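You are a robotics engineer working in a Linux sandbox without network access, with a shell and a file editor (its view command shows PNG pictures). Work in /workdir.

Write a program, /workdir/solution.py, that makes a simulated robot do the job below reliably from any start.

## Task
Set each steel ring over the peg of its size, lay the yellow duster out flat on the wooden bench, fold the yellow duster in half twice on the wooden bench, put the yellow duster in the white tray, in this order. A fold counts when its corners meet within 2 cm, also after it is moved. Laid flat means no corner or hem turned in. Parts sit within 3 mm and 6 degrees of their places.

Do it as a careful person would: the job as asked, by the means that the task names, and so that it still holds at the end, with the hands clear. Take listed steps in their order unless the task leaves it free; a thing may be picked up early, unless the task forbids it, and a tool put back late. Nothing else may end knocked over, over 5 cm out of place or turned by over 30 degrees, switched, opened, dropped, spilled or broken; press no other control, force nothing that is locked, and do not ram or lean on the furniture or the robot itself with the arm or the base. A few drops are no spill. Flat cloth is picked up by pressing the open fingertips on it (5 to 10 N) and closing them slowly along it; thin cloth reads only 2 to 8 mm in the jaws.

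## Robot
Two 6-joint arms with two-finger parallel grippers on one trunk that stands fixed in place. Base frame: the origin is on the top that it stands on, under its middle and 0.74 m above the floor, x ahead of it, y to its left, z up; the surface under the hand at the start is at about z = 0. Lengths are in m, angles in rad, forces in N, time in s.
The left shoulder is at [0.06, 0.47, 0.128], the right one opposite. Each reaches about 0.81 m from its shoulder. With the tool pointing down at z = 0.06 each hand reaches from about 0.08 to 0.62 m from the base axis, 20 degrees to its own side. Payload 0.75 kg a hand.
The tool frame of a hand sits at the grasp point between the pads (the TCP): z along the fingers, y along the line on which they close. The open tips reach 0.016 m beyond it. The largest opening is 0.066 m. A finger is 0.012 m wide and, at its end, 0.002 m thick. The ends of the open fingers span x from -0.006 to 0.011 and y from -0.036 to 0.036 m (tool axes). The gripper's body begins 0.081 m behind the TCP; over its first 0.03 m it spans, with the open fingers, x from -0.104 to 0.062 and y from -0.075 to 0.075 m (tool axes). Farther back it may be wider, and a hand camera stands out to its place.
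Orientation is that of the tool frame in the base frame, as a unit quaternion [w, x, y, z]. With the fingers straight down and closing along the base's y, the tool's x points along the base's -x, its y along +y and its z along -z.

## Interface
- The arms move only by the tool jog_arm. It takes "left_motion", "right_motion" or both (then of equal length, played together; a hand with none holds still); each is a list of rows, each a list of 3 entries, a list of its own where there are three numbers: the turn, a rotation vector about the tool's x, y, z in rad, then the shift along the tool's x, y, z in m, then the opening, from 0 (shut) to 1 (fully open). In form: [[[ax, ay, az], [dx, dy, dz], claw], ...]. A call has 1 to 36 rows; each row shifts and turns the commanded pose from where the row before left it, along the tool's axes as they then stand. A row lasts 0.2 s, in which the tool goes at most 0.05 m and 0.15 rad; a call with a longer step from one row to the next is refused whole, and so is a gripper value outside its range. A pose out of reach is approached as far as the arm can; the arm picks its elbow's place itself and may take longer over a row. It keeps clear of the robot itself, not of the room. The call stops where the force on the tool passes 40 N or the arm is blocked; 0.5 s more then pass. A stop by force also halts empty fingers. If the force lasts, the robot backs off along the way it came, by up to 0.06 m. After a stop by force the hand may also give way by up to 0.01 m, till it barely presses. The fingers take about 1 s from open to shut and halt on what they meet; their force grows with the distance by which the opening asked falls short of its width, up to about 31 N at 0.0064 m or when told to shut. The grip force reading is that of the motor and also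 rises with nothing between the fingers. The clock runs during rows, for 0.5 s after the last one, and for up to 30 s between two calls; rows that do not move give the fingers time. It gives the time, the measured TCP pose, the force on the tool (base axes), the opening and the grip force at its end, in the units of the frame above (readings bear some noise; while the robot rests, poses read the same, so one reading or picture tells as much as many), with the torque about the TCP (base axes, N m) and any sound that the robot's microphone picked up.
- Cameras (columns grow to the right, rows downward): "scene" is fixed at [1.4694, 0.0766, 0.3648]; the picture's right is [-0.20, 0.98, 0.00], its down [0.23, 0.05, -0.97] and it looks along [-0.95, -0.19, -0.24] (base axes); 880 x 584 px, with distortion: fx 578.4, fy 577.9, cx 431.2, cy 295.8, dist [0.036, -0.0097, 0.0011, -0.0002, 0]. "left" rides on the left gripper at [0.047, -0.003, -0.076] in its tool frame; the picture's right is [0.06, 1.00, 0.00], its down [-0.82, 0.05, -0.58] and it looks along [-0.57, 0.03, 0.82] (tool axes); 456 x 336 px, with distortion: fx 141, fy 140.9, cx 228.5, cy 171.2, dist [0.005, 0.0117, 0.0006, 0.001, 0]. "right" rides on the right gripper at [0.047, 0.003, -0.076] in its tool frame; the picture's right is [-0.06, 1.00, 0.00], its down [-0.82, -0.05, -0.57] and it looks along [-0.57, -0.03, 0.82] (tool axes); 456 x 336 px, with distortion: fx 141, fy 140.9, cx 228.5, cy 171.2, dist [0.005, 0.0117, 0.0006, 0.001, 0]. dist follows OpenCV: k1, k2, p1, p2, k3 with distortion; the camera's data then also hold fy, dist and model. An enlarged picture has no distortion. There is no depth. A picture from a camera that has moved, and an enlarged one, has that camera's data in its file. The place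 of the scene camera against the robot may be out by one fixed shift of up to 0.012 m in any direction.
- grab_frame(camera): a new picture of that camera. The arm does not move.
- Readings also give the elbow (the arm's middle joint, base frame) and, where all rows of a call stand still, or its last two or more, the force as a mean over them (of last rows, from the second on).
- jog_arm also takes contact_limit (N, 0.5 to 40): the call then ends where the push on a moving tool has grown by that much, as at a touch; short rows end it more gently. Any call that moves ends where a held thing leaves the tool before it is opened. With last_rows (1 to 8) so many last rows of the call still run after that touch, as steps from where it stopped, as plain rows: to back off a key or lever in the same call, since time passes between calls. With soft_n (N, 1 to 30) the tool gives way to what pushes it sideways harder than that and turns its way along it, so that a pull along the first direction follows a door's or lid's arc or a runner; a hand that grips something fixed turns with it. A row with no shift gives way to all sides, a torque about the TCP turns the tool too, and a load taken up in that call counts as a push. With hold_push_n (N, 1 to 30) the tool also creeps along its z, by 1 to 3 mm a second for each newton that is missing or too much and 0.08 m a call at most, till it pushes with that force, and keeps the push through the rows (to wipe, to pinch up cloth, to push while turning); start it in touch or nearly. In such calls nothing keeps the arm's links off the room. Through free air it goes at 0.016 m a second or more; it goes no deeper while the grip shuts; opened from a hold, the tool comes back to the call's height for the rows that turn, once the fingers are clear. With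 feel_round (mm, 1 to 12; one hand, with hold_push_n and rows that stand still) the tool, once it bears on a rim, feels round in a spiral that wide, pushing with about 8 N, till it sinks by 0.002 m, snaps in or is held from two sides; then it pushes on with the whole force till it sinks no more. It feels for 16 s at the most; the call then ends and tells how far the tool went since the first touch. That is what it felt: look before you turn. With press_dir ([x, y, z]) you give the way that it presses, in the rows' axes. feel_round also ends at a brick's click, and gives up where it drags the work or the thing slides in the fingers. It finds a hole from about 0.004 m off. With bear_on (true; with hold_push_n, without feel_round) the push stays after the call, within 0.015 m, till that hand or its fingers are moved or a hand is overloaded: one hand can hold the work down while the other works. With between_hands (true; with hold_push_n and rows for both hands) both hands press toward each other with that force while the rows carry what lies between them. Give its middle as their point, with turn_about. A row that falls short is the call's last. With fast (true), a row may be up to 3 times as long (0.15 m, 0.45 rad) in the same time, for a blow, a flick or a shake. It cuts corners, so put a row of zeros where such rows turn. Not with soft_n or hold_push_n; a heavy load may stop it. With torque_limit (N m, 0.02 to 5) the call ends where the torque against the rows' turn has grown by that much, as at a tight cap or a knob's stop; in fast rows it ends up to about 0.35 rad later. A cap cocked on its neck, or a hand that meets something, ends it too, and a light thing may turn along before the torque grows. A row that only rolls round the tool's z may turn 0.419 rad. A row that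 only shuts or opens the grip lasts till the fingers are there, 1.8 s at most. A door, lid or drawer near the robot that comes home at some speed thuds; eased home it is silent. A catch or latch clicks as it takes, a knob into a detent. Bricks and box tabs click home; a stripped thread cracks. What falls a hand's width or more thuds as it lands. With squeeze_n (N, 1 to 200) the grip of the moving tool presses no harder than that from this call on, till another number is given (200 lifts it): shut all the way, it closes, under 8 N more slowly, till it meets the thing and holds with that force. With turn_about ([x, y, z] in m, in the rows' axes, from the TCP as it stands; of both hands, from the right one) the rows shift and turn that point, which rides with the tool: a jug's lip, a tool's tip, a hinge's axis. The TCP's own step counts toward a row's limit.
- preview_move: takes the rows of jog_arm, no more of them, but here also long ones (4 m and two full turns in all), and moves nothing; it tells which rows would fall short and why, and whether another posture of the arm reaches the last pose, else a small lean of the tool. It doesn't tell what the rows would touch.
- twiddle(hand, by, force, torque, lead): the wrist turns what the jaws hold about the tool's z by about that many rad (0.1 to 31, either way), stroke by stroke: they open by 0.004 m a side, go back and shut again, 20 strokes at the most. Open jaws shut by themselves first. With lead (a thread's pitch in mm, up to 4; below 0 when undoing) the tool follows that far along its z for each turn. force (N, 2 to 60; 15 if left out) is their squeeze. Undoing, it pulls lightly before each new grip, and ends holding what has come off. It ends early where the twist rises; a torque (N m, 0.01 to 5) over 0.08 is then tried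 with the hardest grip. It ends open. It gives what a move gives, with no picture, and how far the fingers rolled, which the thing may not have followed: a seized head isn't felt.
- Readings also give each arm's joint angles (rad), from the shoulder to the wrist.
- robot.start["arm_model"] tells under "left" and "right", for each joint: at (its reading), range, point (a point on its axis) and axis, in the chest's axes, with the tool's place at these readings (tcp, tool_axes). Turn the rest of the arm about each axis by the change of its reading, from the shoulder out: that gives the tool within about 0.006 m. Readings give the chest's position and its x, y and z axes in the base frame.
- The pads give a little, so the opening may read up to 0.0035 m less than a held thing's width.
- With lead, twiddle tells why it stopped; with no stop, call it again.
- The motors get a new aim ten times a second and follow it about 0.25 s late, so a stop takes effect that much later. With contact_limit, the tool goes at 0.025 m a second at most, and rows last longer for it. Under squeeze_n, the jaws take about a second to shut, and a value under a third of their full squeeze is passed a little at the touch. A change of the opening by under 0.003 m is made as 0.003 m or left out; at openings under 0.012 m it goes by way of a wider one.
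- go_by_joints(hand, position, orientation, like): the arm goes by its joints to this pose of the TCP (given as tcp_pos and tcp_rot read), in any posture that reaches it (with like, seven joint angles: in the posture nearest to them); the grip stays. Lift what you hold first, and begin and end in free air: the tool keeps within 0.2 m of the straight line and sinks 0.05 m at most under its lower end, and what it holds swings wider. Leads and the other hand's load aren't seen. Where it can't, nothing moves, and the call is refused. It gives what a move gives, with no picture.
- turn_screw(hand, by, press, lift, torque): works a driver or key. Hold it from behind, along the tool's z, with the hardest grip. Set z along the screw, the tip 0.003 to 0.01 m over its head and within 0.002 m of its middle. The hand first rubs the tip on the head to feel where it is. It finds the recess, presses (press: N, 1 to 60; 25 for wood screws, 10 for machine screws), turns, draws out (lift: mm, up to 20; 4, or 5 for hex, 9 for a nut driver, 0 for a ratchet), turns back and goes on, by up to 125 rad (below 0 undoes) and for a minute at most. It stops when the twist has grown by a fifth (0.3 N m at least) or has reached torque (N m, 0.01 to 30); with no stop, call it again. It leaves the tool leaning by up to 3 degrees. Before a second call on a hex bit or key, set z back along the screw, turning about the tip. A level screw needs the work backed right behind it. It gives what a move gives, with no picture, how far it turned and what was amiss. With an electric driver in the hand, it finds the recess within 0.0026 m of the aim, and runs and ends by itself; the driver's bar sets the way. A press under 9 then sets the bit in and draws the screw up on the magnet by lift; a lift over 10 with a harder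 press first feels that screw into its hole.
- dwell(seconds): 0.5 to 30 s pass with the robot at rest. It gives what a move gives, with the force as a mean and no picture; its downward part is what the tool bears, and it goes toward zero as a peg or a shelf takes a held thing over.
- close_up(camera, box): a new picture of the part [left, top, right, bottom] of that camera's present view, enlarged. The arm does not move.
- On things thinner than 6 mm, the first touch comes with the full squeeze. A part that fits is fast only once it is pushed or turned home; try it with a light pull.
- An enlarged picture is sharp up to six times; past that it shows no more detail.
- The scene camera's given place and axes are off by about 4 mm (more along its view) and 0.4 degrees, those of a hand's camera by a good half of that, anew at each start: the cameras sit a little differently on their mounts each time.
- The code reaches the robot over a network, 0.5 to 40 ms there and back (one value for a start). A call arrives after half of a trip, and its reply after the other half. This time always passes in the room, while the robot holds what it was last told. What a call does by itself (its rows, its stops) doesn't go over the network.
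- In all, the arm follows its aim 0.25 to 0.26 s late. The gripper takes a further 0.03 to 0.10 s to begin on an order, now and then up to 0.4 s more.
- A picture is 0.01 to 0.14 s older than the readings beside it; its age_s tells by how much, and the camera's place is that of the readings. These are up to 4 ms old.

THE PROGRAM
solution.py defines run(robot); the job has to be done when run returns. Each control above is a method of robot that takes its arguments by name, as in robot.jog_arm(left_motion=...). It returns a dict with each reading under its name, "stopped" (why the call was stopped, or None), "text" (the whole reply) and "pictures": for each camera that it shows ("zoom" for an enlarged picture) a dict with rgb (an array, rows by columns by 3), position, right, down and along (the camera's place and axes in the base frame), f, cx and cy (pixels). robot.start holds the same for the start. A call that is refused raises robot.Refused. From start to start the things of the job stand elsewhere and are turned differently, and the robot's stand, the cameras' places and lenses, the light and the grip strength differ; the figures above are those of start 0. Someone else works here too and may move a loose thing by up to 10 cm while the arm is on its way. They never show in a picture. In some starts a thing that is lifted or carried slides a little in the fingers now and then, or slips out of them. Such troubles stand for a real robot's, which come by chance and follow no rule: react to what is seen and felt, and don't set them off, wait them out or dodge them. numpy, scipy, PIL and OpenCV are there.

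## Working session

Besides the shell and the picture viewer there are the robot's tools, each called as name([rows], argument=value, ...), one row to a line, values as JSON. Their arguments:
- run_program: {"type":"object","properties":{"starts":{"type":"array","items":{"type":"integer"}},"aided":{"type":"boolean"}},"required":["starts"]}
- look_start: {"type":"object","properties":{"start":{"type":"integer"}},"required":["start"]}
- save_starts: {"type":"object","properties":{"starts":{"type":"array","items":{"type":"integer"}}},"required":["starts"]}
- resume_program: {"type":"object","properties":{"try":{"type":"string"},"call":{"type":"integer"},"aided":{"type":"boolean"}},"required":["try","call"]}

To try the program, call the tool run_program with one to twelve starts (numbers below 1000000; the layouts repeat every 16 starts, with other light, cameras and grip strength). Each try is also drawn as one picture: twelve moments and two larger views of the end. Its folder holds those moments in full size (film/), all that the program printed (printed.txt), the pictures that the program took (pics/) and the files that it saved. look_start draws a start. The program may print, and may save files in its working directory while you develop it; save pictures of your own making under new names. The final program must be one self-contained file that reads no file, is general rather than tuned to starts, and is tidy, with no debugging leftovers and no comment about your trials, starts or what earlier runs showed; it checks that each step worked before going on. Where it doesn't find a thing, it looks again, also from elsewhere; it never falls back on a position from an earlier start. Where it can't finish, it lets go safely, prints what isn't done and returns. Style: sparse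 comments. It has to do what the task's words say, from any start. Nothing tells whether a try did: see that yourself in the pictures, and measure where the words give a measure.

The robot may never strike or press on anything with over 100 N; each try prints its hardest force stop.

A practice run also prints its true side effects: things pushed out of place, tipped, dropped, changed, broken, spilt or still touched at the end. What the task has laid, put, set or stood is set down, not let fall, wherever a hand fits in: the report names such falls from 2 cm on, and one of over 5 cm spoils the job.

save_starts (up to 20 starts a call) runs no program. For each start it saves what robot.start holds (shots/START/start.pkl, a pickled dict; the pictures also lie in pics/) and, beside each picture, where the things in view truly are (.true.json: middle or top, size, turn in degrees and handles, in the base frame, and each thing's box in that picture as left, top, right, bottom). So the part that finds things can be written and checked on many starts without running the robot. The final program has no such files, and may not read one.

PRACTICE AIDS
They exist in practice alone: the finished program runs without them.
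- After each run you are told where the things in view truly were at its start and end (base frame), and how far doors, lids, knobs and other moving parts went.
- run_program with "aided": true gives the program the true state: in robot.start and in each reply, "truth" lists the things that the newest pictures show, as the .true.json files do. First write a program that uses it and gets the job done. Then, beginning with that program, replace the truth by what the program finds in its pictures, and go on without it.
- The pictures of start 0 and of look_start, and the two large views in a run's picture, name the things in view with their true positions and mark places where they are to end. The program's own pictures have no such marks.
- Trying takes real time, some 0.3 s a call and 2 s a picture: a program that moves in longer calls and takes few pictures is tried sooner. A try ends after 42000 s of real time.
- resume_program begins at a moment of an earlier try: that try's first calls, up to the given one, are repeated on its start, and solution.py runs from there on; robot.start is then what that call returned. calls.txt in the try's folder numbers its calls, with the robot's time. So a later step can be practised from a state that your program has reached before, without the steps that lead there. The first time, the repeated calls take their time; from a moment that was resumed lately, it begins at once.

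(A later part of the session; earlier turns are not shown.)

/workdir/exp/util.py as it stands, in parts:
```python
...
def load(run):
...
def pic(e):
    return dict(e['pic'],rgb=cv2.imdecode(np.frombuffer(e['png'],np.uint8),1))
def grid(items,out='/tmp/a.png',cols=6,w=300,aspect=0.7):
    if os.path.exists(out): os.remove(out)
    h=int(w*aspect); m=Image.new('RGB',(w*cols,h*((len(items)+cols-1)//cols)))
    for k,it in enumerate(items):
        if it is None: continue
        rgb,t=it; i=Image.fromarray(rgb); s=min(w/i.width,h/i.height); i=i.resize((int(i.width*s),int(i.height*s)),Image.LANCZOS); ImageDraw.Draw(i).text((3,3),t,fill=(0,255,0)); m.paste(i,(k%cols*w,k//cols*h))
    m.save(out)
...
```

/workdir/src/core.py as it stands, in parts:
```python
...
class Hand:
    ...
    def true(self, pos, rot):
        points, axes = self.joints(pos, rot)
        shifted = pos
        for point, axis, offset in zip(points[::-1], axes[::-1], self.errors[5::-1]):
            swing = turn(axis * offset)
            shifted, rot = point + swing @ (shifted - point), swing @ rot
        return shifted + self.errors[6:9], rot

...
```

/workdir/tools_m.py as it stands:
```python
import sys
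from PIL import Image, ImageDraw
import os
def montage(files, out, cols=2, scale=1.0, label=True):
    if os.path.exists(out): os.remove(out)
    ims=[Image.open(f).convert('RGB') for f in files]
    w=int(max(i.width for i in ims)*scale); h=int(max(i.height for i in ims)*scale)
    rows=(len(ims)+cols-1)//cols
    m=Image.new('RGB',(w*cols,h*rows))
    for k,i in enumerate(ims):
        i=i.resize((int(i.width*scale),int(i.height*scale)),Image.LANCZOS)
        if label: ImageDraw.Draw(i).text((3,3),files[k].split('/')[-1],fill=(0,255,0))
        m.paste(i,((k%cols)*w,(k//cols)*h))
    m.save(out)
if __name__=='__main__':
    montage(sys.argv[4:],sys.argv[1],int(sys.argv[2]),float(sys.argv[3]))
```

View /tmp/a.png

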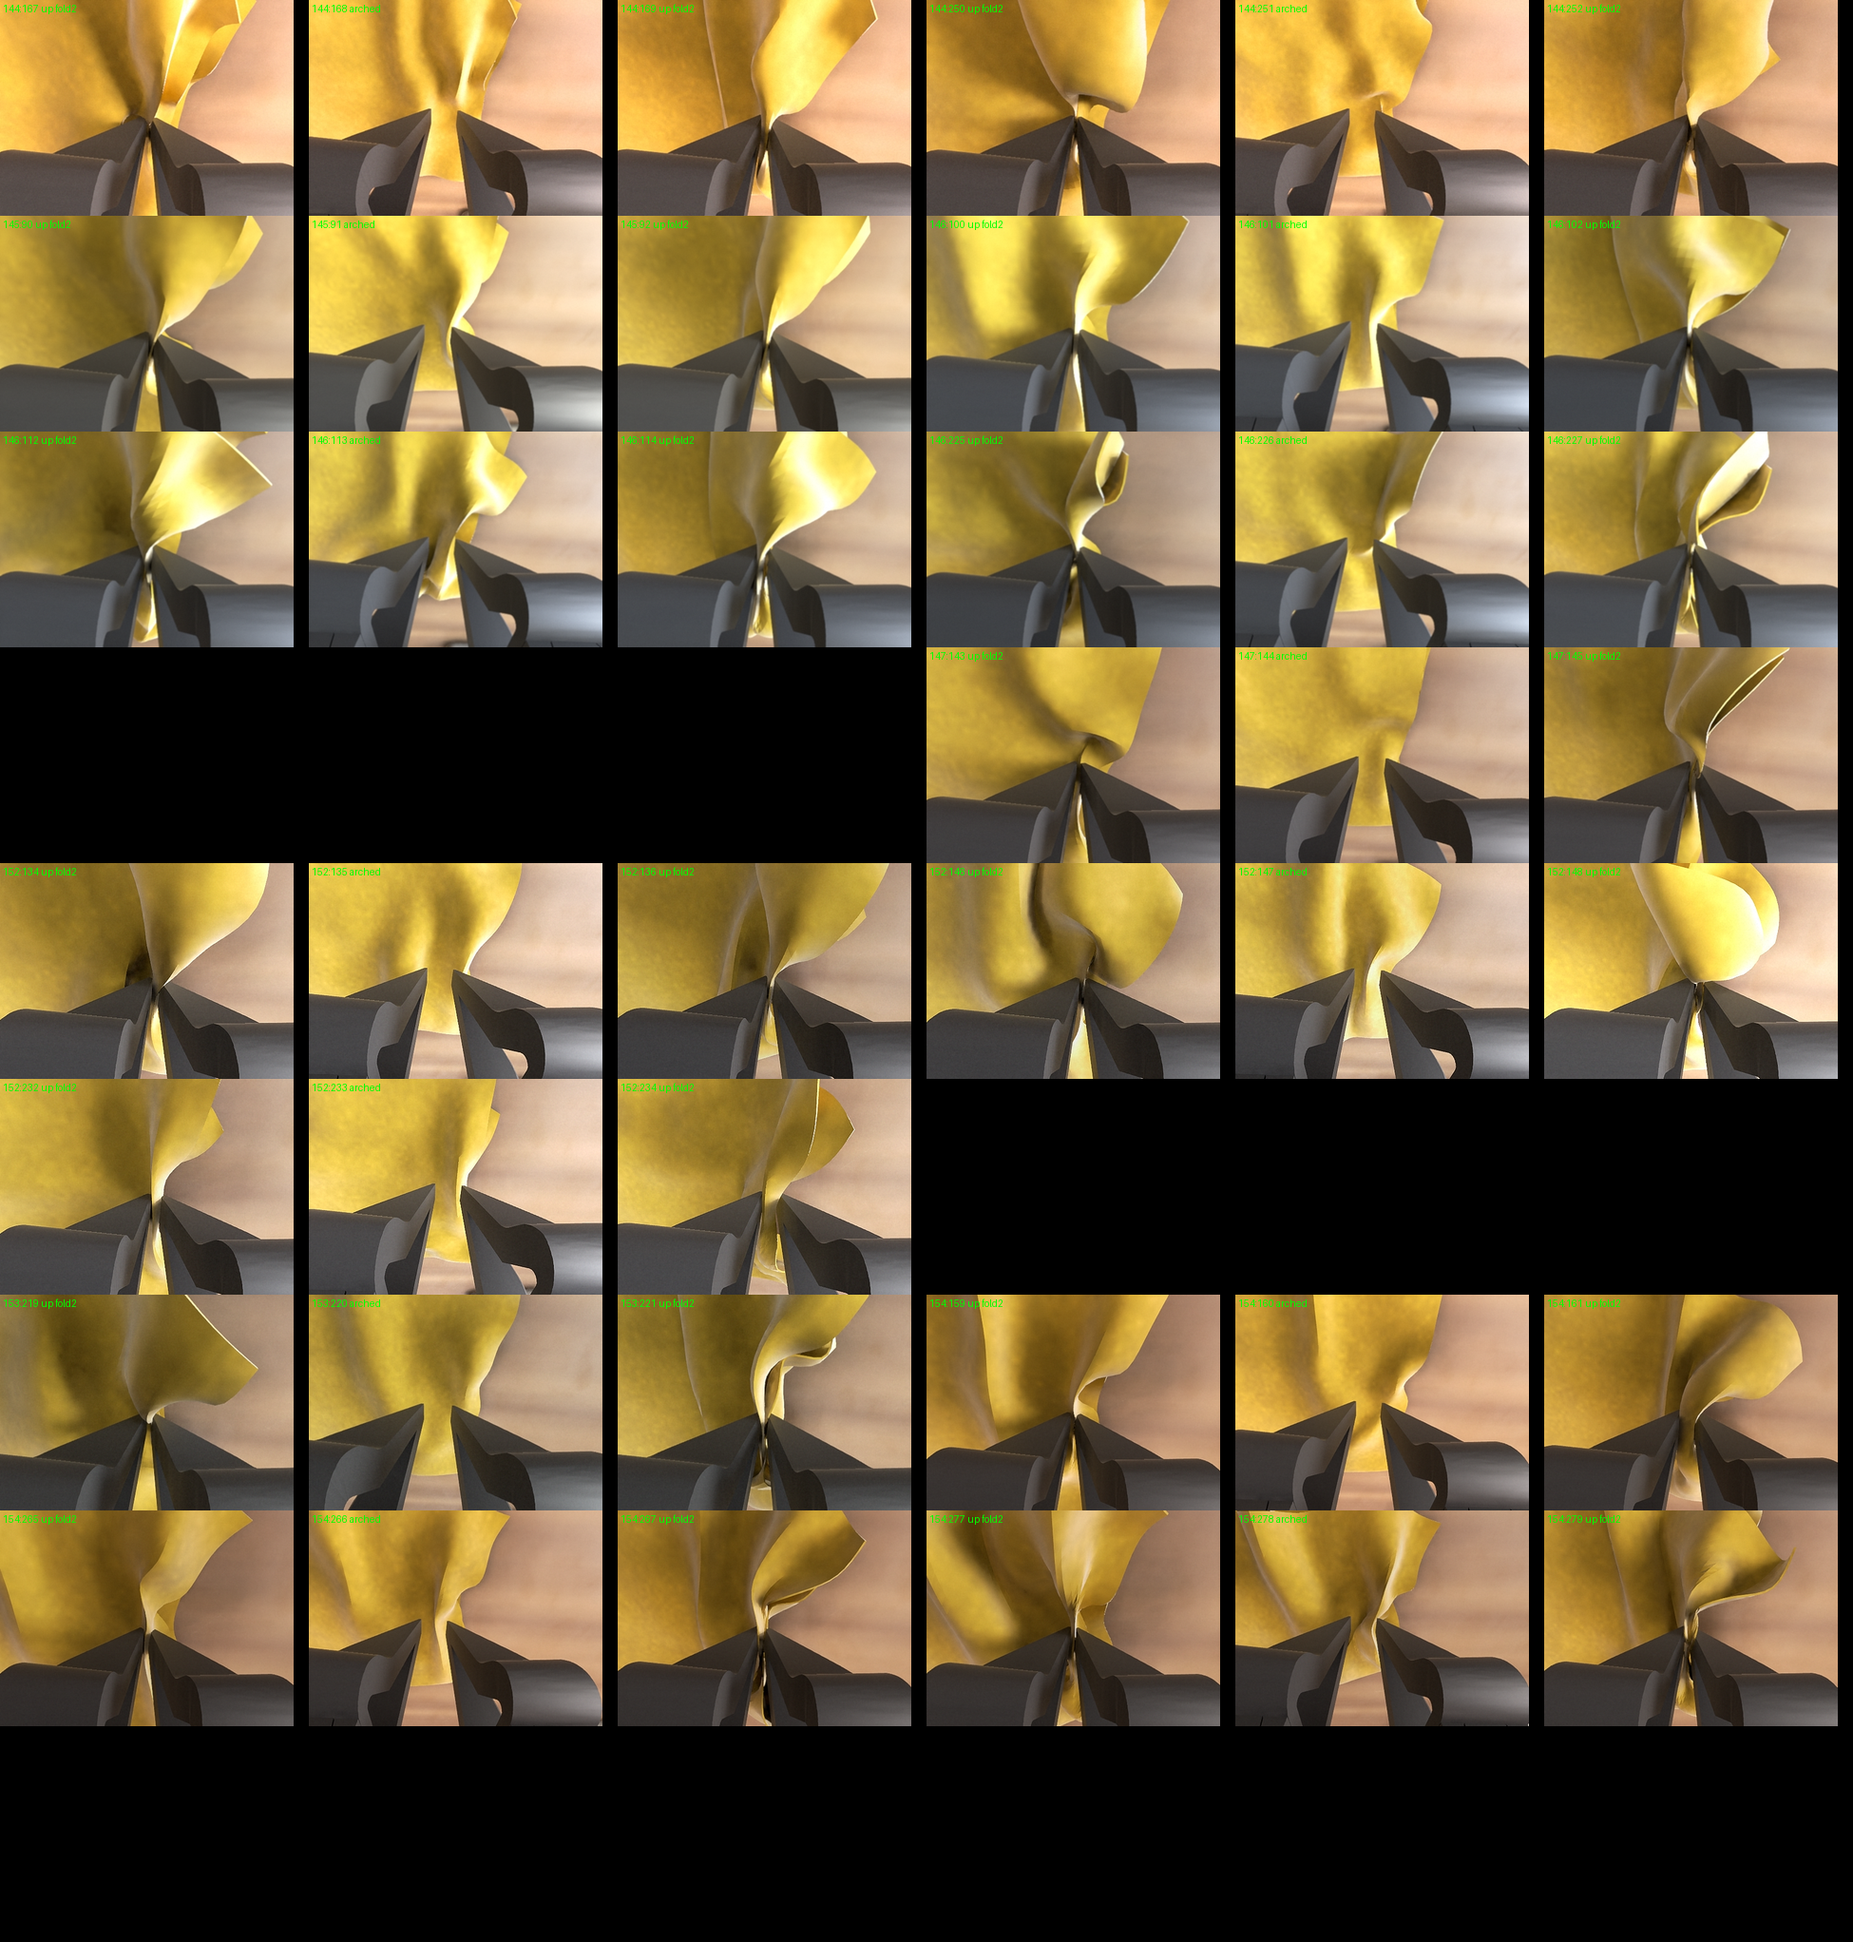

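```bash
cd /workdir; grep -n "def crease" -A32 src/cloth_v6.py | cut -c1-220; grep -n "RIDGE =" src/cloth_v*.py; for r in 026 027; do for s in runs/${r}_start*; do echo "== $s"; grep -E "PINCH fold2|PACKET fold2|DUSTER (hang|down) fold2" $s/log.txt | sed -E 's/off \[[^]]*\]//; s/sides.*//' | cut -c1-170; done; done | head -150
```

```text
455:    def crease(self, places, opening, bias):
456-        """Pinches up a ridge at {hand: place}. Close together, the hands stand back to back and lean apart."""
457-        body, (left, right) = self.body, self.body.hands
458-        line = places[left] - places[right]
459-        if norm(line) < 0.065:
460-            raise Trouble("the folded duster is too narrow")
461-        close = norm(line) < 0.23
462-        tilt = next(tilt for tilt in np.arange(0.1 * close, 1.0, 0.02) if 0.062 * np.cos(tilt) - 0.097 * np.sin(tilt) < norm(line) / 2 - 0.01)
463-        yaws = {hand: heading(hand.sign * (line if close else -line)) for hand in places}
464-        places = {hand: tips_at(hand, place, yaws[hand], -tilt, bias * np.sin(yaws[hand] - hand.bearing(place)), TILT) for hand, place in places.items()}
465-        if close:
466-            body.travel({hand: np.r_[hand.rest[:3], pose[3:]] for hand, pose in places.items()})
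467-        body.travel({hand: moved(pose, 0.04 * UP) for hand, pose in places.items()}, grip=opening)
468-        if close: dev_trials(self, places, opening)  # dev
469-        self.press(places, opening, 1 + self.folds, V['push'])
470-        dev_ridge(body, 'before', False)  # dev
471-        openings = np.linspace(opening, 0.0, int(opening / 0.004) + 1)
472-        if close: self.stroke({hand: [pose] * 6 for hand, pose in places.items()}, openings[:6]); dev_ridge(body, 'mid', True); openings = openings[5:]  # dev
473-        self.stroke({hand: [pose] * len(openings) for hand, pose in places.items()}, openings)
474-        dev_ridge(body, 'after', True)  # dev
475-        body.move({hand: moved(hand.aim, 0.06 * UP) for hand in places}, speed=0.08)
476-        for hand in places: dev_pinch(self.body, hand, opening, DEV['info'][hand])  # dev
477-        if min(left.width, right.width) < HOLDS:
478-            raise Trouble("the duster cannot be pinched there")
479-
480-    def hang(self, end, way, opening, style):
481-        """Lifts the ridge until both halves hang, and draws them down on the bench that way, the fold leading."""
482-        left, right = self.body.hands
483-        middle, half = at(left.tips + right.tips, 0.0) / 2, at(left.tips - right.tips, 0.0) / 2
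484-        swing = (heading(way) - heading(half)) % np.pi - np.pi / 2
485-        length, grips = (SIDE - opening) / 2 + 0.009, {hand: hand.aim[3:5] for hand in (left, right)}
486-        sags = dict.fromkeys(grips, 0.0)
487-
src/cloth_v7.py:7:RIDGE = 0.045
== runs/026_start100
PINCH fold2 left 50  roll 0/0 tilt -0.20 F 9.9 w 3.0 OK
PINCH fold2 right 50  roll -8/0 tilt -0.20 F 9.1 w 6.2 OK
DUSTER hang fold2 open 0.08 top 0.18 own [[341, -137, 33], [348, -134, 60], [342, -125, 36], [332, -134, 35]] 
DUSTER down fold2 open 0.23 top 0.041 own [[342, -31, 6], [342, -14, 5], [344, -17, 1], [334, -26, 5]] 
PINCH fold2 left 50  roll -1/0 tilt -0.20 F 7.3 w 1.8 OK
PINCH fold2 right 50  roll -5/0 tilt -0.20 F 7.8 w 3.0 OK
DUSTER hang fold2 open 0.1 top 0.174 own [[276, -115, 1], [305, -137, 27], [324, -114, 20], [251, -86, 1]] 
DUSTER down fold2 open 0.25 top 0.028 own [[278, -22, 9], [304, -24, 2], [325, -18, 1], [250, -26, 1]] 
== runs/026_start101
PINCH fold2 left 50  roll -2/0 tilt -0.20 F 8.0 w 2.6 OK
PINCH fold2 right 50  roll -2/0 tilt -0.20 F 8.2 w 2.2 OK
DUSTER hang fold2 open 0.08 top 0.188 own [[345, -145, 63], [319, -150, 40], [323, -133, 35], [321, -130, 50]] 
DUSTER down fold2 open 0.24 top 0.047 own [[336, -25, 8], [308, -38, 15], [315, -35, 1], [318, -17, 1]] 
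== runs/026_start102
== runs/026_start103
PINCH fold2 left 46  roll -2/0 tilt -0.20 F 7.9 w 2.1 OK
PINCH fold2 right 46  roll -1/0 tilt -0.20 F 7.7 w 1.6 OK
DUSTER hang fold2 open 0.09 top 0.185 own [[347, -159, 53], [325, -127, 40], [340, -136, 37], [325, -141, 46]] 
DUSTER down fold2 open 0.24 top 0.041 own [[339, -37, 2], [339, -16, 1], [337, -32, 1], [315, -25, 2]] 
PINCH fold2 left 50  roll -3/0 tilt -0.20 F 10.0 w 2.8 OK
PINCH fold2 right 50  roll -1/0 tilt -0.20 F 9.6 w 2.5 OK
== runs/026_start104
PINCH fold2 left 46  roll -4/0 tilt -0.20 F 9.5 w 2.0 OK
PINCH fold2 right 46  roll -6/0 tilt -0.20 F 10.3 w 2.6 OK
DUSTER hang fold2 open 0.1 top 0.184 own [[333, -141, 42], [246, -126, 1], [246, -109, 1], [312, -122, 42]] 
DUSTER down fold2 open 0.28 top 0.029 own [[329, -37, 2], [266, -75, 1], [256, -74, 1], [316, -6, 2]] 
PINCH fold2 left 46  roll -2/0 tilt -0.20 F 9.5 w 2.9 OK
PINCH fold2 right 46  roll -1/0 tilt -0.20 F 9.8 w 2.4 OK
DUSTER hang fold2 open 0.08 top 0.174 own [[330, -129, 29], [321, -148, 30], [342, -152, 50], [324, -114, 38]] 
DUSTER down fold2 open 0.23 top 0.032 own [[335, -34, 1], [326, -35, 12], [346, -20, 10], [325, -10, 1]] 
== runs/026_start105
PINCH fold2 left 46  roll -6/0 tilt -0.20 F 8.7 w 2.7 OK
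PINCH fold2 right 46  roll -2/0 tilt -0.20 F 8.6 w 7.4 OK
DUSTER hang fold2 open 0.08 top 0.174 own [[332, -106, 30], [319, -137, 42], [324, -123, 23], [331, -106, 25]] 
DUSTER down fold2 open 0.25 top 0.037 own [[340, -16, 2], [320, -27, 8], [325, -42, 8], [331, -26, 2]] 
== runs/026_start106
PINCH fold2 left 46  roll -5/0 tilt -0.20 F 10.0 w 2.0 OK
PINCH fold2 right 46  roll -6/0 tilt -0.20 F 10.0 w 2.0 OK
DUSTER hang fold2 open 0.12 top 0.173 own [[334, -137, 26], [207, -113, 1], [152, -71, 1], [303, -116, 25]] 
DUSTER down fold2 open 0.34 top 0.048 own [[347, -33, 2], [212, -73, 1], [141, -56, 1], [312, -32, 1]] 
== runs/026_start109
PINCH fold2 left 46  roll -4/0 tilt -0.20 F 8.8 w 2.0 OK
PINCH fold2 right 46  roll -3/0 tilt -0.20 F 11.7 w 2.6 OK
DUSTER hang fold2 open 0.1 top 0.186 own [[298, -99, 15], [268, -143, 1], [336, -137, 44], [316, -108, 42]] 
DUSTER down fold2 open 0.27 top 0.033 own [[293, -47, 1], [279, -61, 10], [325, -34, 2], [301, -16, 5]] 
== runs/026_start96
PINCH fold2 left 46  roll -2/0 tilt -0.20 F 9.6 w 2.5 OK
PINCH fold2 right 46  roll -4/0 tilt -0.20 F 10.5 w 2.0 OK
DUSTER hang fold2 open 0.09 top 0.184 own [[338, -147, 43], [344, -97, 58], [339, -117, 37], [332, -123, 42]] 
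DUSTER down fold2 open 0.24 top 0.03 own [[330, -38, 7], [343, -10, 1], [331, -36, 1], [327, -36, 6]] 
== runs/026_start97
PINCH fold2 left 46  roll -1/0 tilt -0.20 F 7.7 w 2.1 OK
PINCH fold2 right 46  roll -4/0 tilt -0.20 F 9.1 w 2.3 OK
DUSTER hang fold2 open 0.11 top 0.181 own [[277, -143, 1], [331, -140, 43], [329, -121, 36], [255, -121, 1]] 
DUSTER down fold2 open 0.28 top 0.028 own [[285, -69, 4], [331, -30, 3], [342, -14, 4], [258, -31, 1]] 
PINCH fold2 left 50  roll -2/0 tilt -0.20 F 8.6 w 1.8 OK
PINCH fold2 right 50  roll -7/0 tilt -0.20 F 8.0 w 1.8 OK
DUSTER hang fold2 open 0.15 top 0.18 own [[345, -130, 46], [329, -121, 40], [210, -51, 2], [177, -122, 1]] 
DUSTER down fold2 open 0.32 top 0.04 own [[349, -21, 1], [327, -12, 2], [209, -24, 1], [146, -72, 33]] 
== runs/026_start98
PINCH fold2 left 46  roll 3/0 tilt -0.20 F 9.1 w 2.2 OK
PINCH fold2 right 46  roll -3/0 tilt -0.20 F 9.3 w 2.8 OK
DUSTER hang fold2 open 0.08 top 0.179 own [[339, -116, 32], [329, -119, 47], [347, -128, 43], [338, -129, 37]] 
DUSTER down fold2 open 0.24 top 0.037 own [[338, -31, 2], [331, -9, 4], [345, -36, 1], [337, -36, 1]] 
== runs/026_start99
PINCH fold2 left 50  roll -7/0 tilt -0.18 F 10.0 w 3.1 OK
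PINCH fold2 right 50  roll -10/0 tilt -0.18 F 9.5 w 1.7 OK
DUSTER hang fold2 open 0.09 top 0.172 own [[329, -115, 40], [309, -129, 28], [330, -116, 19], [327, -113, 22]] 
DUSTER down fold2 open 0.24 top 0.028 own [[342, -4, 1], [316, -33, 12], [342, -30, 1], [337, -28, 1]] 
PINCH fold2 left 46  roll -5/0 tilt -0.20 F 9.4 w 2.7 OK
PINCH fold2 right 46  roll -5/0 tilt -0.20 F 9.4 w 2.0 OK
DUSTER hang fold2 open 0.08 top 0.175 own [[316, -126, 21], [319, -133, 22], [341, -136, 47], [310, -105, 30]] 
DUSTER down fold2 open 0.25 top 0.028 own [[328, -28, 2], [330, -32, 8], [344, -17, 1], [327, -17, 1]] 
== runs/027_start112
PINCH fold2 left 52  roll -12/18 tilt -0.20 F 9.4 w 2.4 OK
PINCH fold2 right 52  roll -5/19 tilt -0.20 F 8.4 w 1.6 OK
DUSTER hang fold2 open 0.09 top 0.185 own [[300, 204, 16], [317, 209, 54], [323, 210, 55], [300, 193, 45]] 
DUSTER down fold2 open 0.25 top 0.033 own [[302, 68, 4], [325, 34, 1], [331, 38, 6], [329, 16, 1]] 
== runs/027_start113
PINCH fold2 left 52  roll -10/40 tilt -0.20 F 8.6 w 2.8 OK
PINCH fold2 right 52  roll -6/44 tilt -0.20 F 8.3 w 2.5 OK
DUSTER hang fold2 open 0.08 top 0.181 own [[294, 210, 30], [307, 195, 52], [299, 214, 35], [301, 209, 31]] 
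DUSTER down fold2 open 0.24 top 0.033 own [[305, 48, 1], [314, 24, 1], [320, 57, 3], [322, 51, 1]] 
== runs/027_start114
PINCH fold2 left 60  roll -6/18 tilt -0.20 F 8.9 w 8.7 OK
PINCH fold2 right 60  roll -8/19 tilt -0.20 F 8.3 w 2.7 OK
DUSTER hang fold2 open 0.1 top 0.186 own [[252, 233, 18], [279, 232, 46], [304, 200, 37], [284, 209, 18]] 
DUSTER down fold2 open 0.25 top 0.039 own [[253, 72, 1], [295, 37, 4], [328, 16, 11], [281, 65, 1]] 
== runs/027_start115
PINCH fold2 left 60  roll -14/41 tilt -0.20 F 10.3 w 2.7 OK
PINCH fold2 right 60  roll -11/42 tilt -0.20 F 9.1 w 2.7 OK
DUSTER hang fold2 open 0.08 top 0.179 own [[309, 236, 37], [303, 215, 37], [311, 209, 27], [309, 179, 51]] 
DUSTER down fold2 open 0.24 top 0.031 own [[309, 58, 4], [307, 53, 2], [308, 52, 2], [318, 25, 1]] 
PINCH fold2 left 60  roll -11/42 tilt -0.20 F 8.8 w 3.0 OK
PINCH fold2 right 60  roll -8/42 tilt -0.20 F 10.0 w 2.7 OK
DUSTER hang fold2 open 0.09 top 0.189 own [[318, 196, 45], [301, 215, 42], [281, 220, 38], [312, 195, 68]] 
DUSTER down fold2 open 0.22 top 0.043 own [[321, 29, 1], [310, 35, 5], [296, 44, 5], [305, -10, 1]] 
== runs/027_start116
PINCH fold2 left 52  roll -5/18 tilt -0.20 F 8.5 w 2.9 OK
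PINCH fold2 right 52  roll -4/19 tilt -0.20 F 8.1 w 3.4 OK
DUSTER hang fold2 open 0.08 top 0.183 own [[316, 204, 33], [310, 205, 48], [330, 210, 56], [321, 205, 49]] 
DUSTER down fold2 open 0.22 top 0.045 own [[326, 50, 1], [332, 27, 2], [339, 35, 6], [333, 37, 1]] 
== runs/027_start117
== runs/027_start118
PINCH fold2 left 60  roll -5/18 tilt -0.20 F 9.6 w 9.0 OK
PINCH fold2 right 60  roll -7/19 tilt -0.20 F 8.9 w 2.2 OK
DUSTER hang fold2 open 0.09 top 0.175 own [[264, 198, 1], [315, 218, 47], [294, 221, 26], [254, 216, 1]] 
DUSTER down fold2 open 0.26 top 0.039 own [[264, 70, 1], [303, 19, 16], [292, 55, 1], [251, 74, 1]] 
== runs/027_start119
PINCH fold2 left 60  roll 0/41 tilt -0.20 F 9.3 w 1.9 OK
PINCH fold2 right 60  roll -5/42 tilt -0.20 F 8.9 w 8.7 OK
DUSTER hang fold2 open 0.15 top 0.174 own [[327, 231, 31], [222, 119, 1], [211, 173, 1], [301, 229, 33]] 
DUSTER down fold2 open 0.32 top 0.041 own [[334, 38, 1], [200, 66, 1], [146, 111, 1], [304, 41, 2]] 
PINCH fold2 left 60  roll -7/42 tilt -0.20 F 8.9 w 5.0 OK
PINCH fold2 right 60  roll -6/42 tilt -0.20 F 10.3 w 2.5 OK
DUSTER hang fold2 open 0.08 top 0.178 own [[323, 201, 48], [292, 224, 54], [294, 217, 22], [303, 200, 33]] 
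DUSTER down fold2 open 0.24 top 0.042 own [[311, 32, 1], [302, 35, 3], [301, 62, 1], [301, 52, 1]] 
== runs/027_start120
PINCH fold2 left 52  roll -7/18 tilt -0.20 F 9.7 w 9.8 OK
PINCH fold2 right 52  roll -4/19 tilt -0.20 F 9.8 w 7.6 OK
DUSTER hang fold2 open 0.18 top 0.172 own [[216, 120, 1], [128, 206, 1], [297, 236, 29], [308, 202, 42]] 
DUSTER down fold2 open 0.32 top 0.033 own [[205, 31, 1], [122, 94, 1], [302, 40, 5], [299, -2, 1]] 
== runs/027_start121
PINCH fold2 left 52  roll -7/45 tilt -0.18 F 8.1 w 2.0 OK
PINCH fold2 right 52  roll 2/35 tilt -0.18 F 8.1 w 1.9 OK
DUSTER hang fold2 open 0.15 top 0.179 own [[323, 186, 36], [302, 242, 40], [121, 175, 1], [187, 102, 1]] 
DUSTER down fold2 open 0.34 top 0.027 own [[321, 47, 1], [290, 49, 12], [102, 86, 1], [176, -26, 1]] 
PINCH fold2 left 52  roll -7/44 tilt -0.20 F 9.9 w 2.6 OK
PINCH fold2 right 52  roll -8/38 tilt -0.20 F 8.7 w 1.7 OK
DUSTER hang fold2 open 0.08 top 0.184 own [[309, 236, 38], [302, 214, 40], [315, 212, 33], [307, 191, 55]] 
DUSTER down fold2 open 0.24 top 0.032 own [[322, 50, 9], [319, 43, 3], [322, 45, 2], [290, -13, 2]] 
== runs/027_start123
PINCH fold2 left 60  roll -6/18 tilt -0.20 F 9.0 w 2.8 OK
PINCH fold2 right 60  roll -4/19 tilt -0.20 F 9.3 w 7.8 OK
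DUSTER hang fold2 open 0.09 top 0.184 own [[327, 219, 39], [310, 214, 29], [333, 200, 33], [324, 203, 53]] 
DUSTER down fold2 open 0.23 top 0.039 own [[312, 37, 2], [299, 43, 4], [322, 39, 1], [328, 5, 6]] 
PINCH fold2 left 60  roll -7/18 tilt -0.20 F 8.6 w 9.6 OK
PINCH fold2 right 60  roll -7/19 tilt -0.20 F 9.2 w 9.0 OK
DUSTER hang fold2 open 0.14 top 0.175 own [[318, 223, 29], [322, 225, 45], [230, 207, 2], [163, 133, 8]] 
DUSTER down fold2 open 0.32 top 0.029 own [[319, 40, 1], [306, 39, 2], [169, 118, 3], [131, 35, 1]] 
== runs/027_start126
PINCH fold2 left 60  roll -14/41 tilt -0.20 F 9.8 w 2.2 OK
PINCH fold2 right 60  roll -8/42 tilt -0.20 F 8.1 w 8.3 OK
DUSTER hang fold2 open 0.08 top 0.181 own [[318, 200, 30], [316, 201, 40], [295, 227, 38], [287, 218, 33]] 
DUSTER down fold2 open 0.24 top 0.035 own [[311, 51, 6], [314, 34, 8], [297, 60, 6], [293, 60, 6]] 
```

```bash
cd /workdir; cat > /tmp/v.py <<'E'
import sys,re; sys.path.insert(0,'/workdir/exp')
from util import *
items=[]
for s in sys.argv[1:]:
    L=load('029_start'+s)
    for i,e in enumerate(L):
        if e['tag']=='mid back':
            row=[e]
            for t in ('down fold2','over2','packet laid'):
                c=[x for x in L[i:i+12] if x['tag']==t]
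                row.append(c[0] if c else None)
            pre=[x for x in L[:i] if x['tag']=='up fold2'][-1]
            items+=[None if x is None else (pic(x)['rgb'],f"{s}:{x['n']} {x['tag']}") for x in [pre]+row]
grid(items,cols=5,w=380,aspect=0.68)
E
python3 /tmp/v.py 145 146 147 152 153 156
```

```text
(no output)
```

View /tmp/a.png

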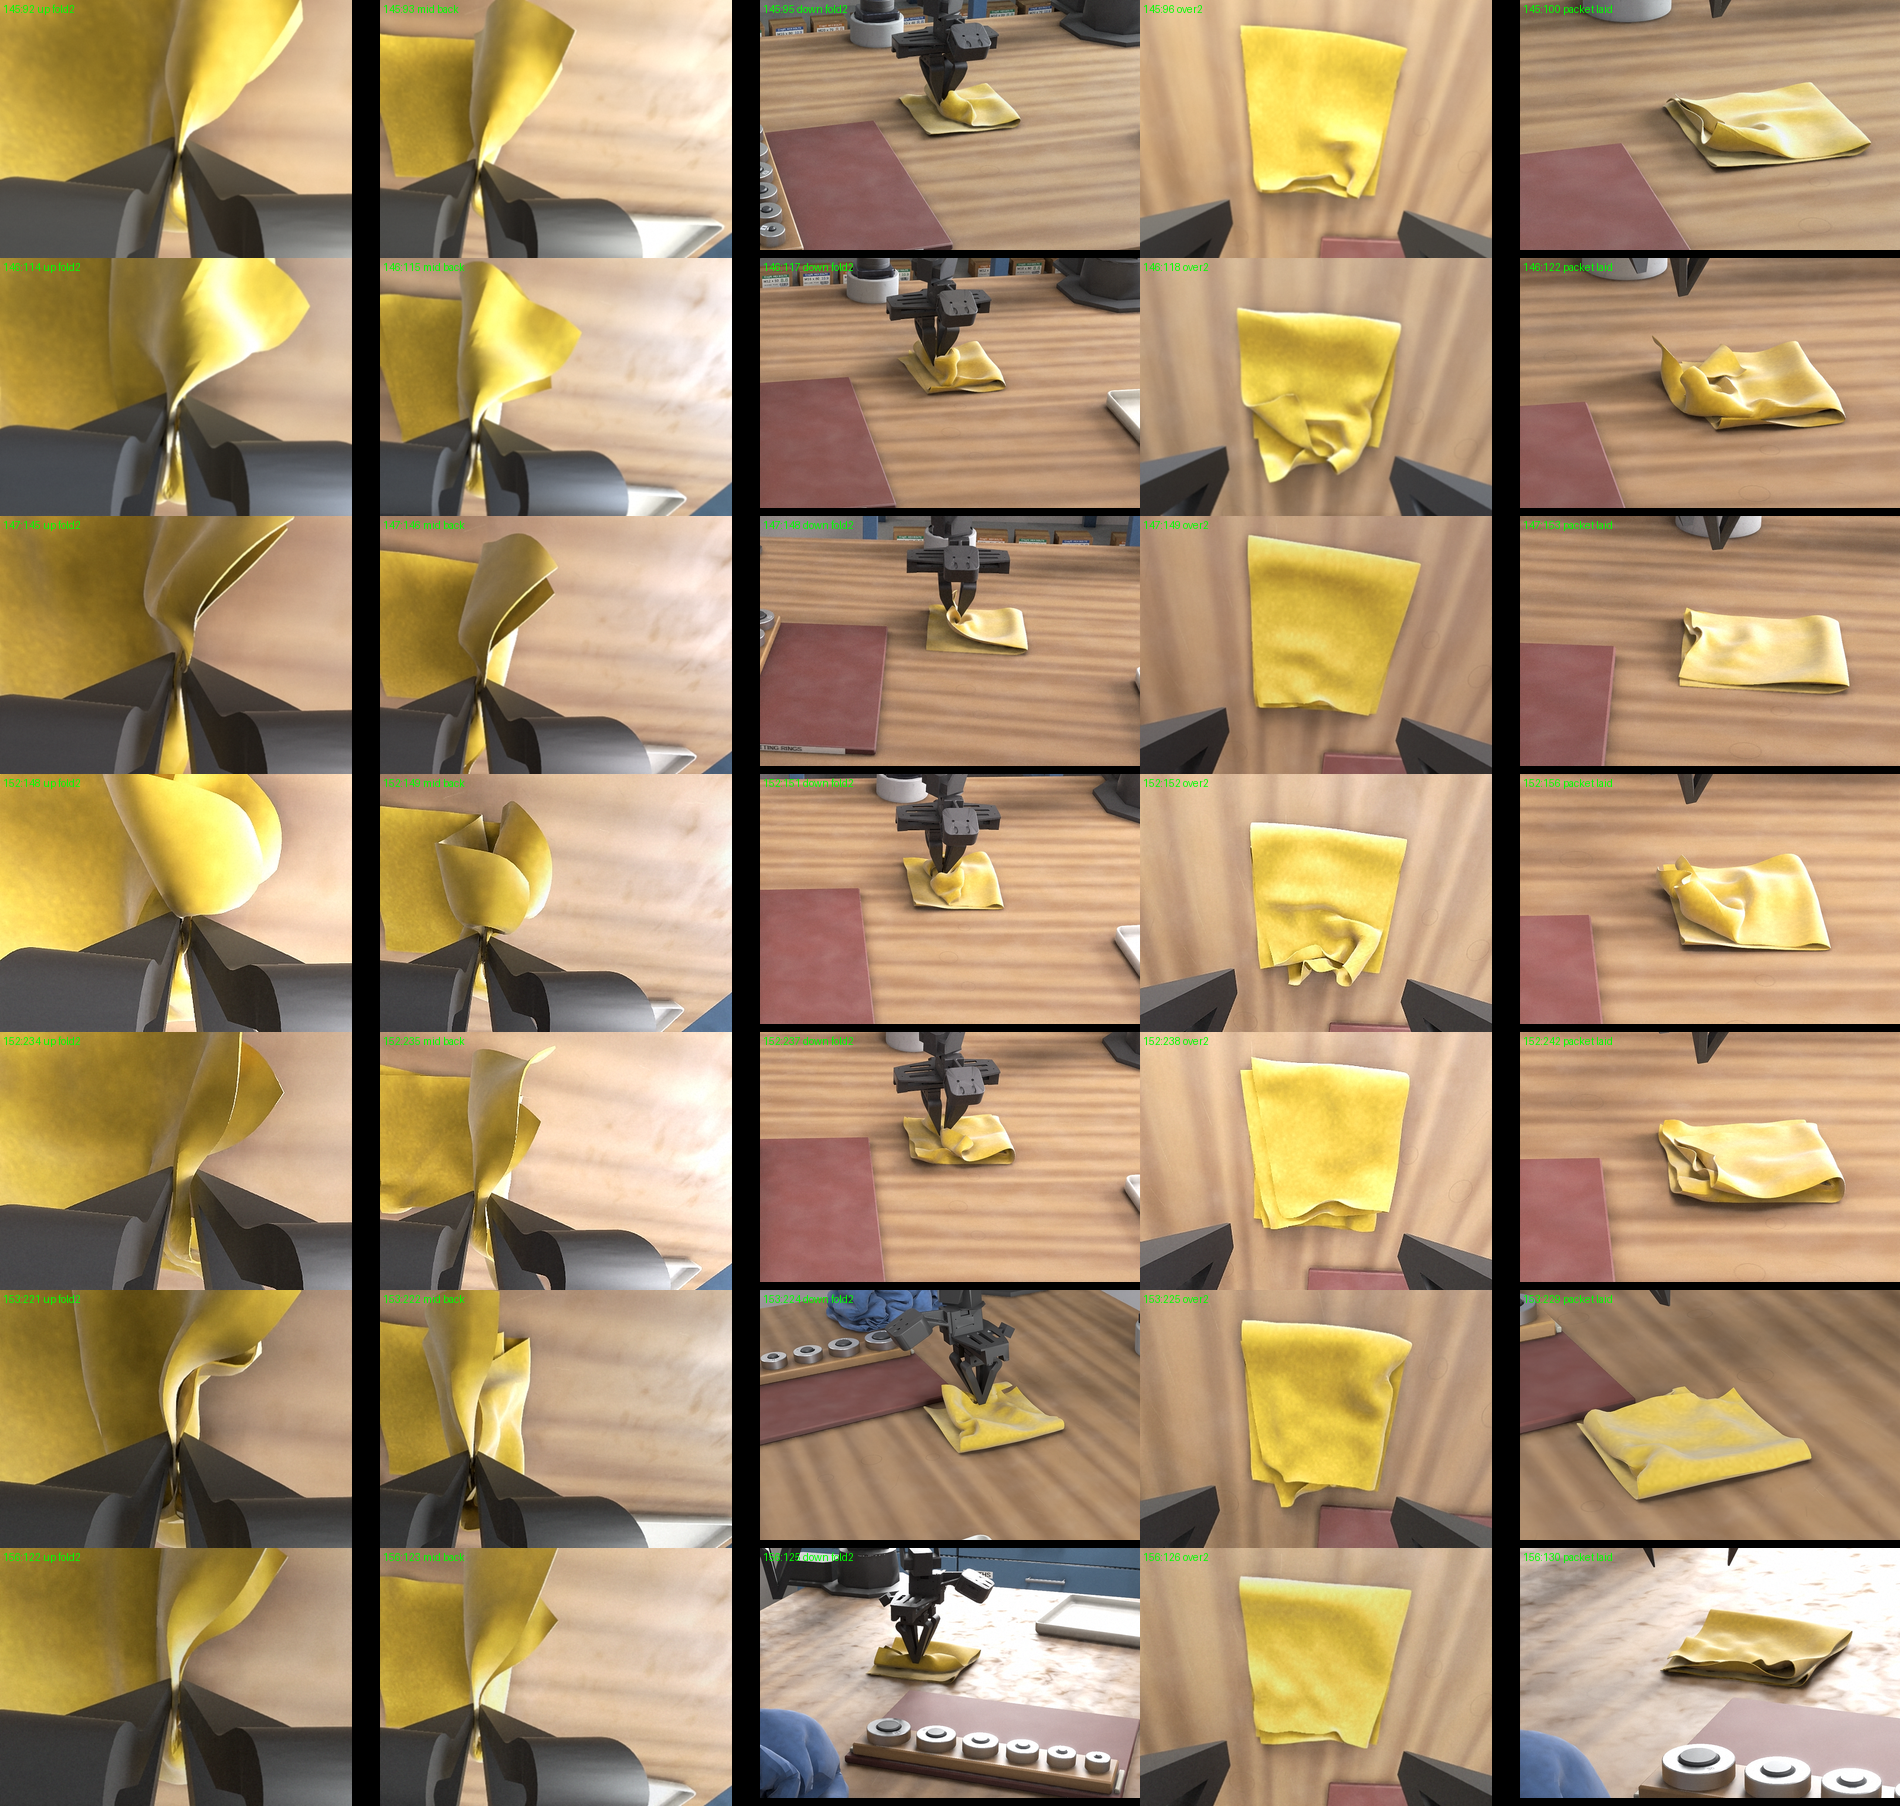

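```bash
cd /workdir; python3 - <<'E'
import json,glob
for s in (0,9):
    seen={}
    for f in glob.glob(f'shots/{s}/pics/*.true.json'):
        d=json.load(open(f)); d=d if isinstance(d,list) else d.get('things',d)
        for t in d: seen[t['name']]=t
    for k,t in seen.items():
        if 'setting' not in k: print(s,{a:b for a,b in t.items() if a not in('box','own_corners')})
E
ls shots/0/pics; python3 tools_m.py /tmp/a.png 2 1 shots/0/pics/*scene.png shots/3/pics/*scene.png shots/9/pics/*scene.png shots/12/pics/*scene.png
```

```text
0 {'name': 'yellow duster', 'centre': [0.49, 0.114, 0.019], 'corners': [[0.406, 0.065, 0.002], [0.495, 0.048, 0.043], [0.581, 0.144, 0.001], [0.454, 0.189, 0.001]], 'top_z': 0.054, 'lies_open': 0.23}
0 {'name': 'wooden bench', 'top': [0.335, -0.05, 0.0], 'size': [1.18, 0.79], 'yaw': 90.0}
0 {'name': 'white tray', 'top': [0.584, 0.359, 0.003], 'size': [0.21, 0.21], 'yaw': 91.0}
0 {'name': 'red kit board', 'centre': [0.53, -0.22, 0.008], 'size': [0.23, 0.33, 0.016], 'yaw': 90.0, 'tilt': 0, 'foot_top_z': [0.0, 0.016]}
0 {'name': 'ring stand', 'centre': [0.53, -0.3, 0.027], 'size': [0.06, 0.31, 0.033], 'yaw': 90.0, 'tilt': 0, 'foot_top_z': [0.01, 0.043]}
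0 {'name': 'plated test bolt', 'centre': [0.48, -0.115, -0.152], 'size': [0.024, 0.028, 0.075], 'yaw': 90.0, 'tilt': 0, 'foot_top_z': [-0.19, -0.115]}
0 {'name': 'duster tray', 'centre': [0.584, 0.359, 0.011], 'size': [0.22, 0.22, 0.022], 'yaw': 91.0, 'tilt': 0, 'foot_top_z': [0.0, 0.022]}
9 {'name': 'yellow duster', 'centre': [0.5, 0.184, 0.018], 'corners': [[0.43, 0.114, 0.006], [0.52, 0.114, 0.026], [0.589, 0.231, 0.001], [0.501, 0.282, 0.011]], 'top_z': 0.052, 'lies_open': 0.27}
9 {'name': 'wooden bench', 'top': [0.335, 0.05, 0.0], 'size': [1.18, 0.79], 'yaw': 90.0}
9 {'name': 'white tray', 'top': [0.597, 0.468, 0.003], 'size': [0.21, 0.21], 'yaw': 91.0}
9 {'name': 'blue t-shirt', 'centre': [0.338, -0.422, 0.044], 'corners': [[0.19, -0.357, 0.007], [0.237, -0.506, 0.002], [0.413, -0.485, 0.061], [0.409, -0.332, 0.003]], 'top_z': 0.144, 'lies_open': 0.12, 'neck': [0.306, -0.532, 0.005]}
9 {'name': 'duster tray', 'centre': [0.597, 0.468, 0.011], 'size': [0.22, 0.22, 0.022], 'yaw': 91.0, 'tilt': 0, 'foot_top_z': [0.0, 0.022]}
9 {'name': 'ring stand', 'centre': [0.53, -0.2, 0.027], 'size': [0.06, 0.31, 0.033], 'yaw': 90.0, 'tilt': 0, 'foot_top_z': [0.01, 0.043]}
9 {'name': 'red kit board', 'centre': [0.53, -0.12, 0.008], 'size': [0.23, 0.33, 0.016], 'yaw': 90.0, 'tilt': 0, 'foot_top_z': [0.0, 0.016]}
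000_left.json
000_left.png
000_left.true.json
000_right.json
000_right.png
000_right.true.json
000_scene.json
000_scene.png
000_scene.true.json
```

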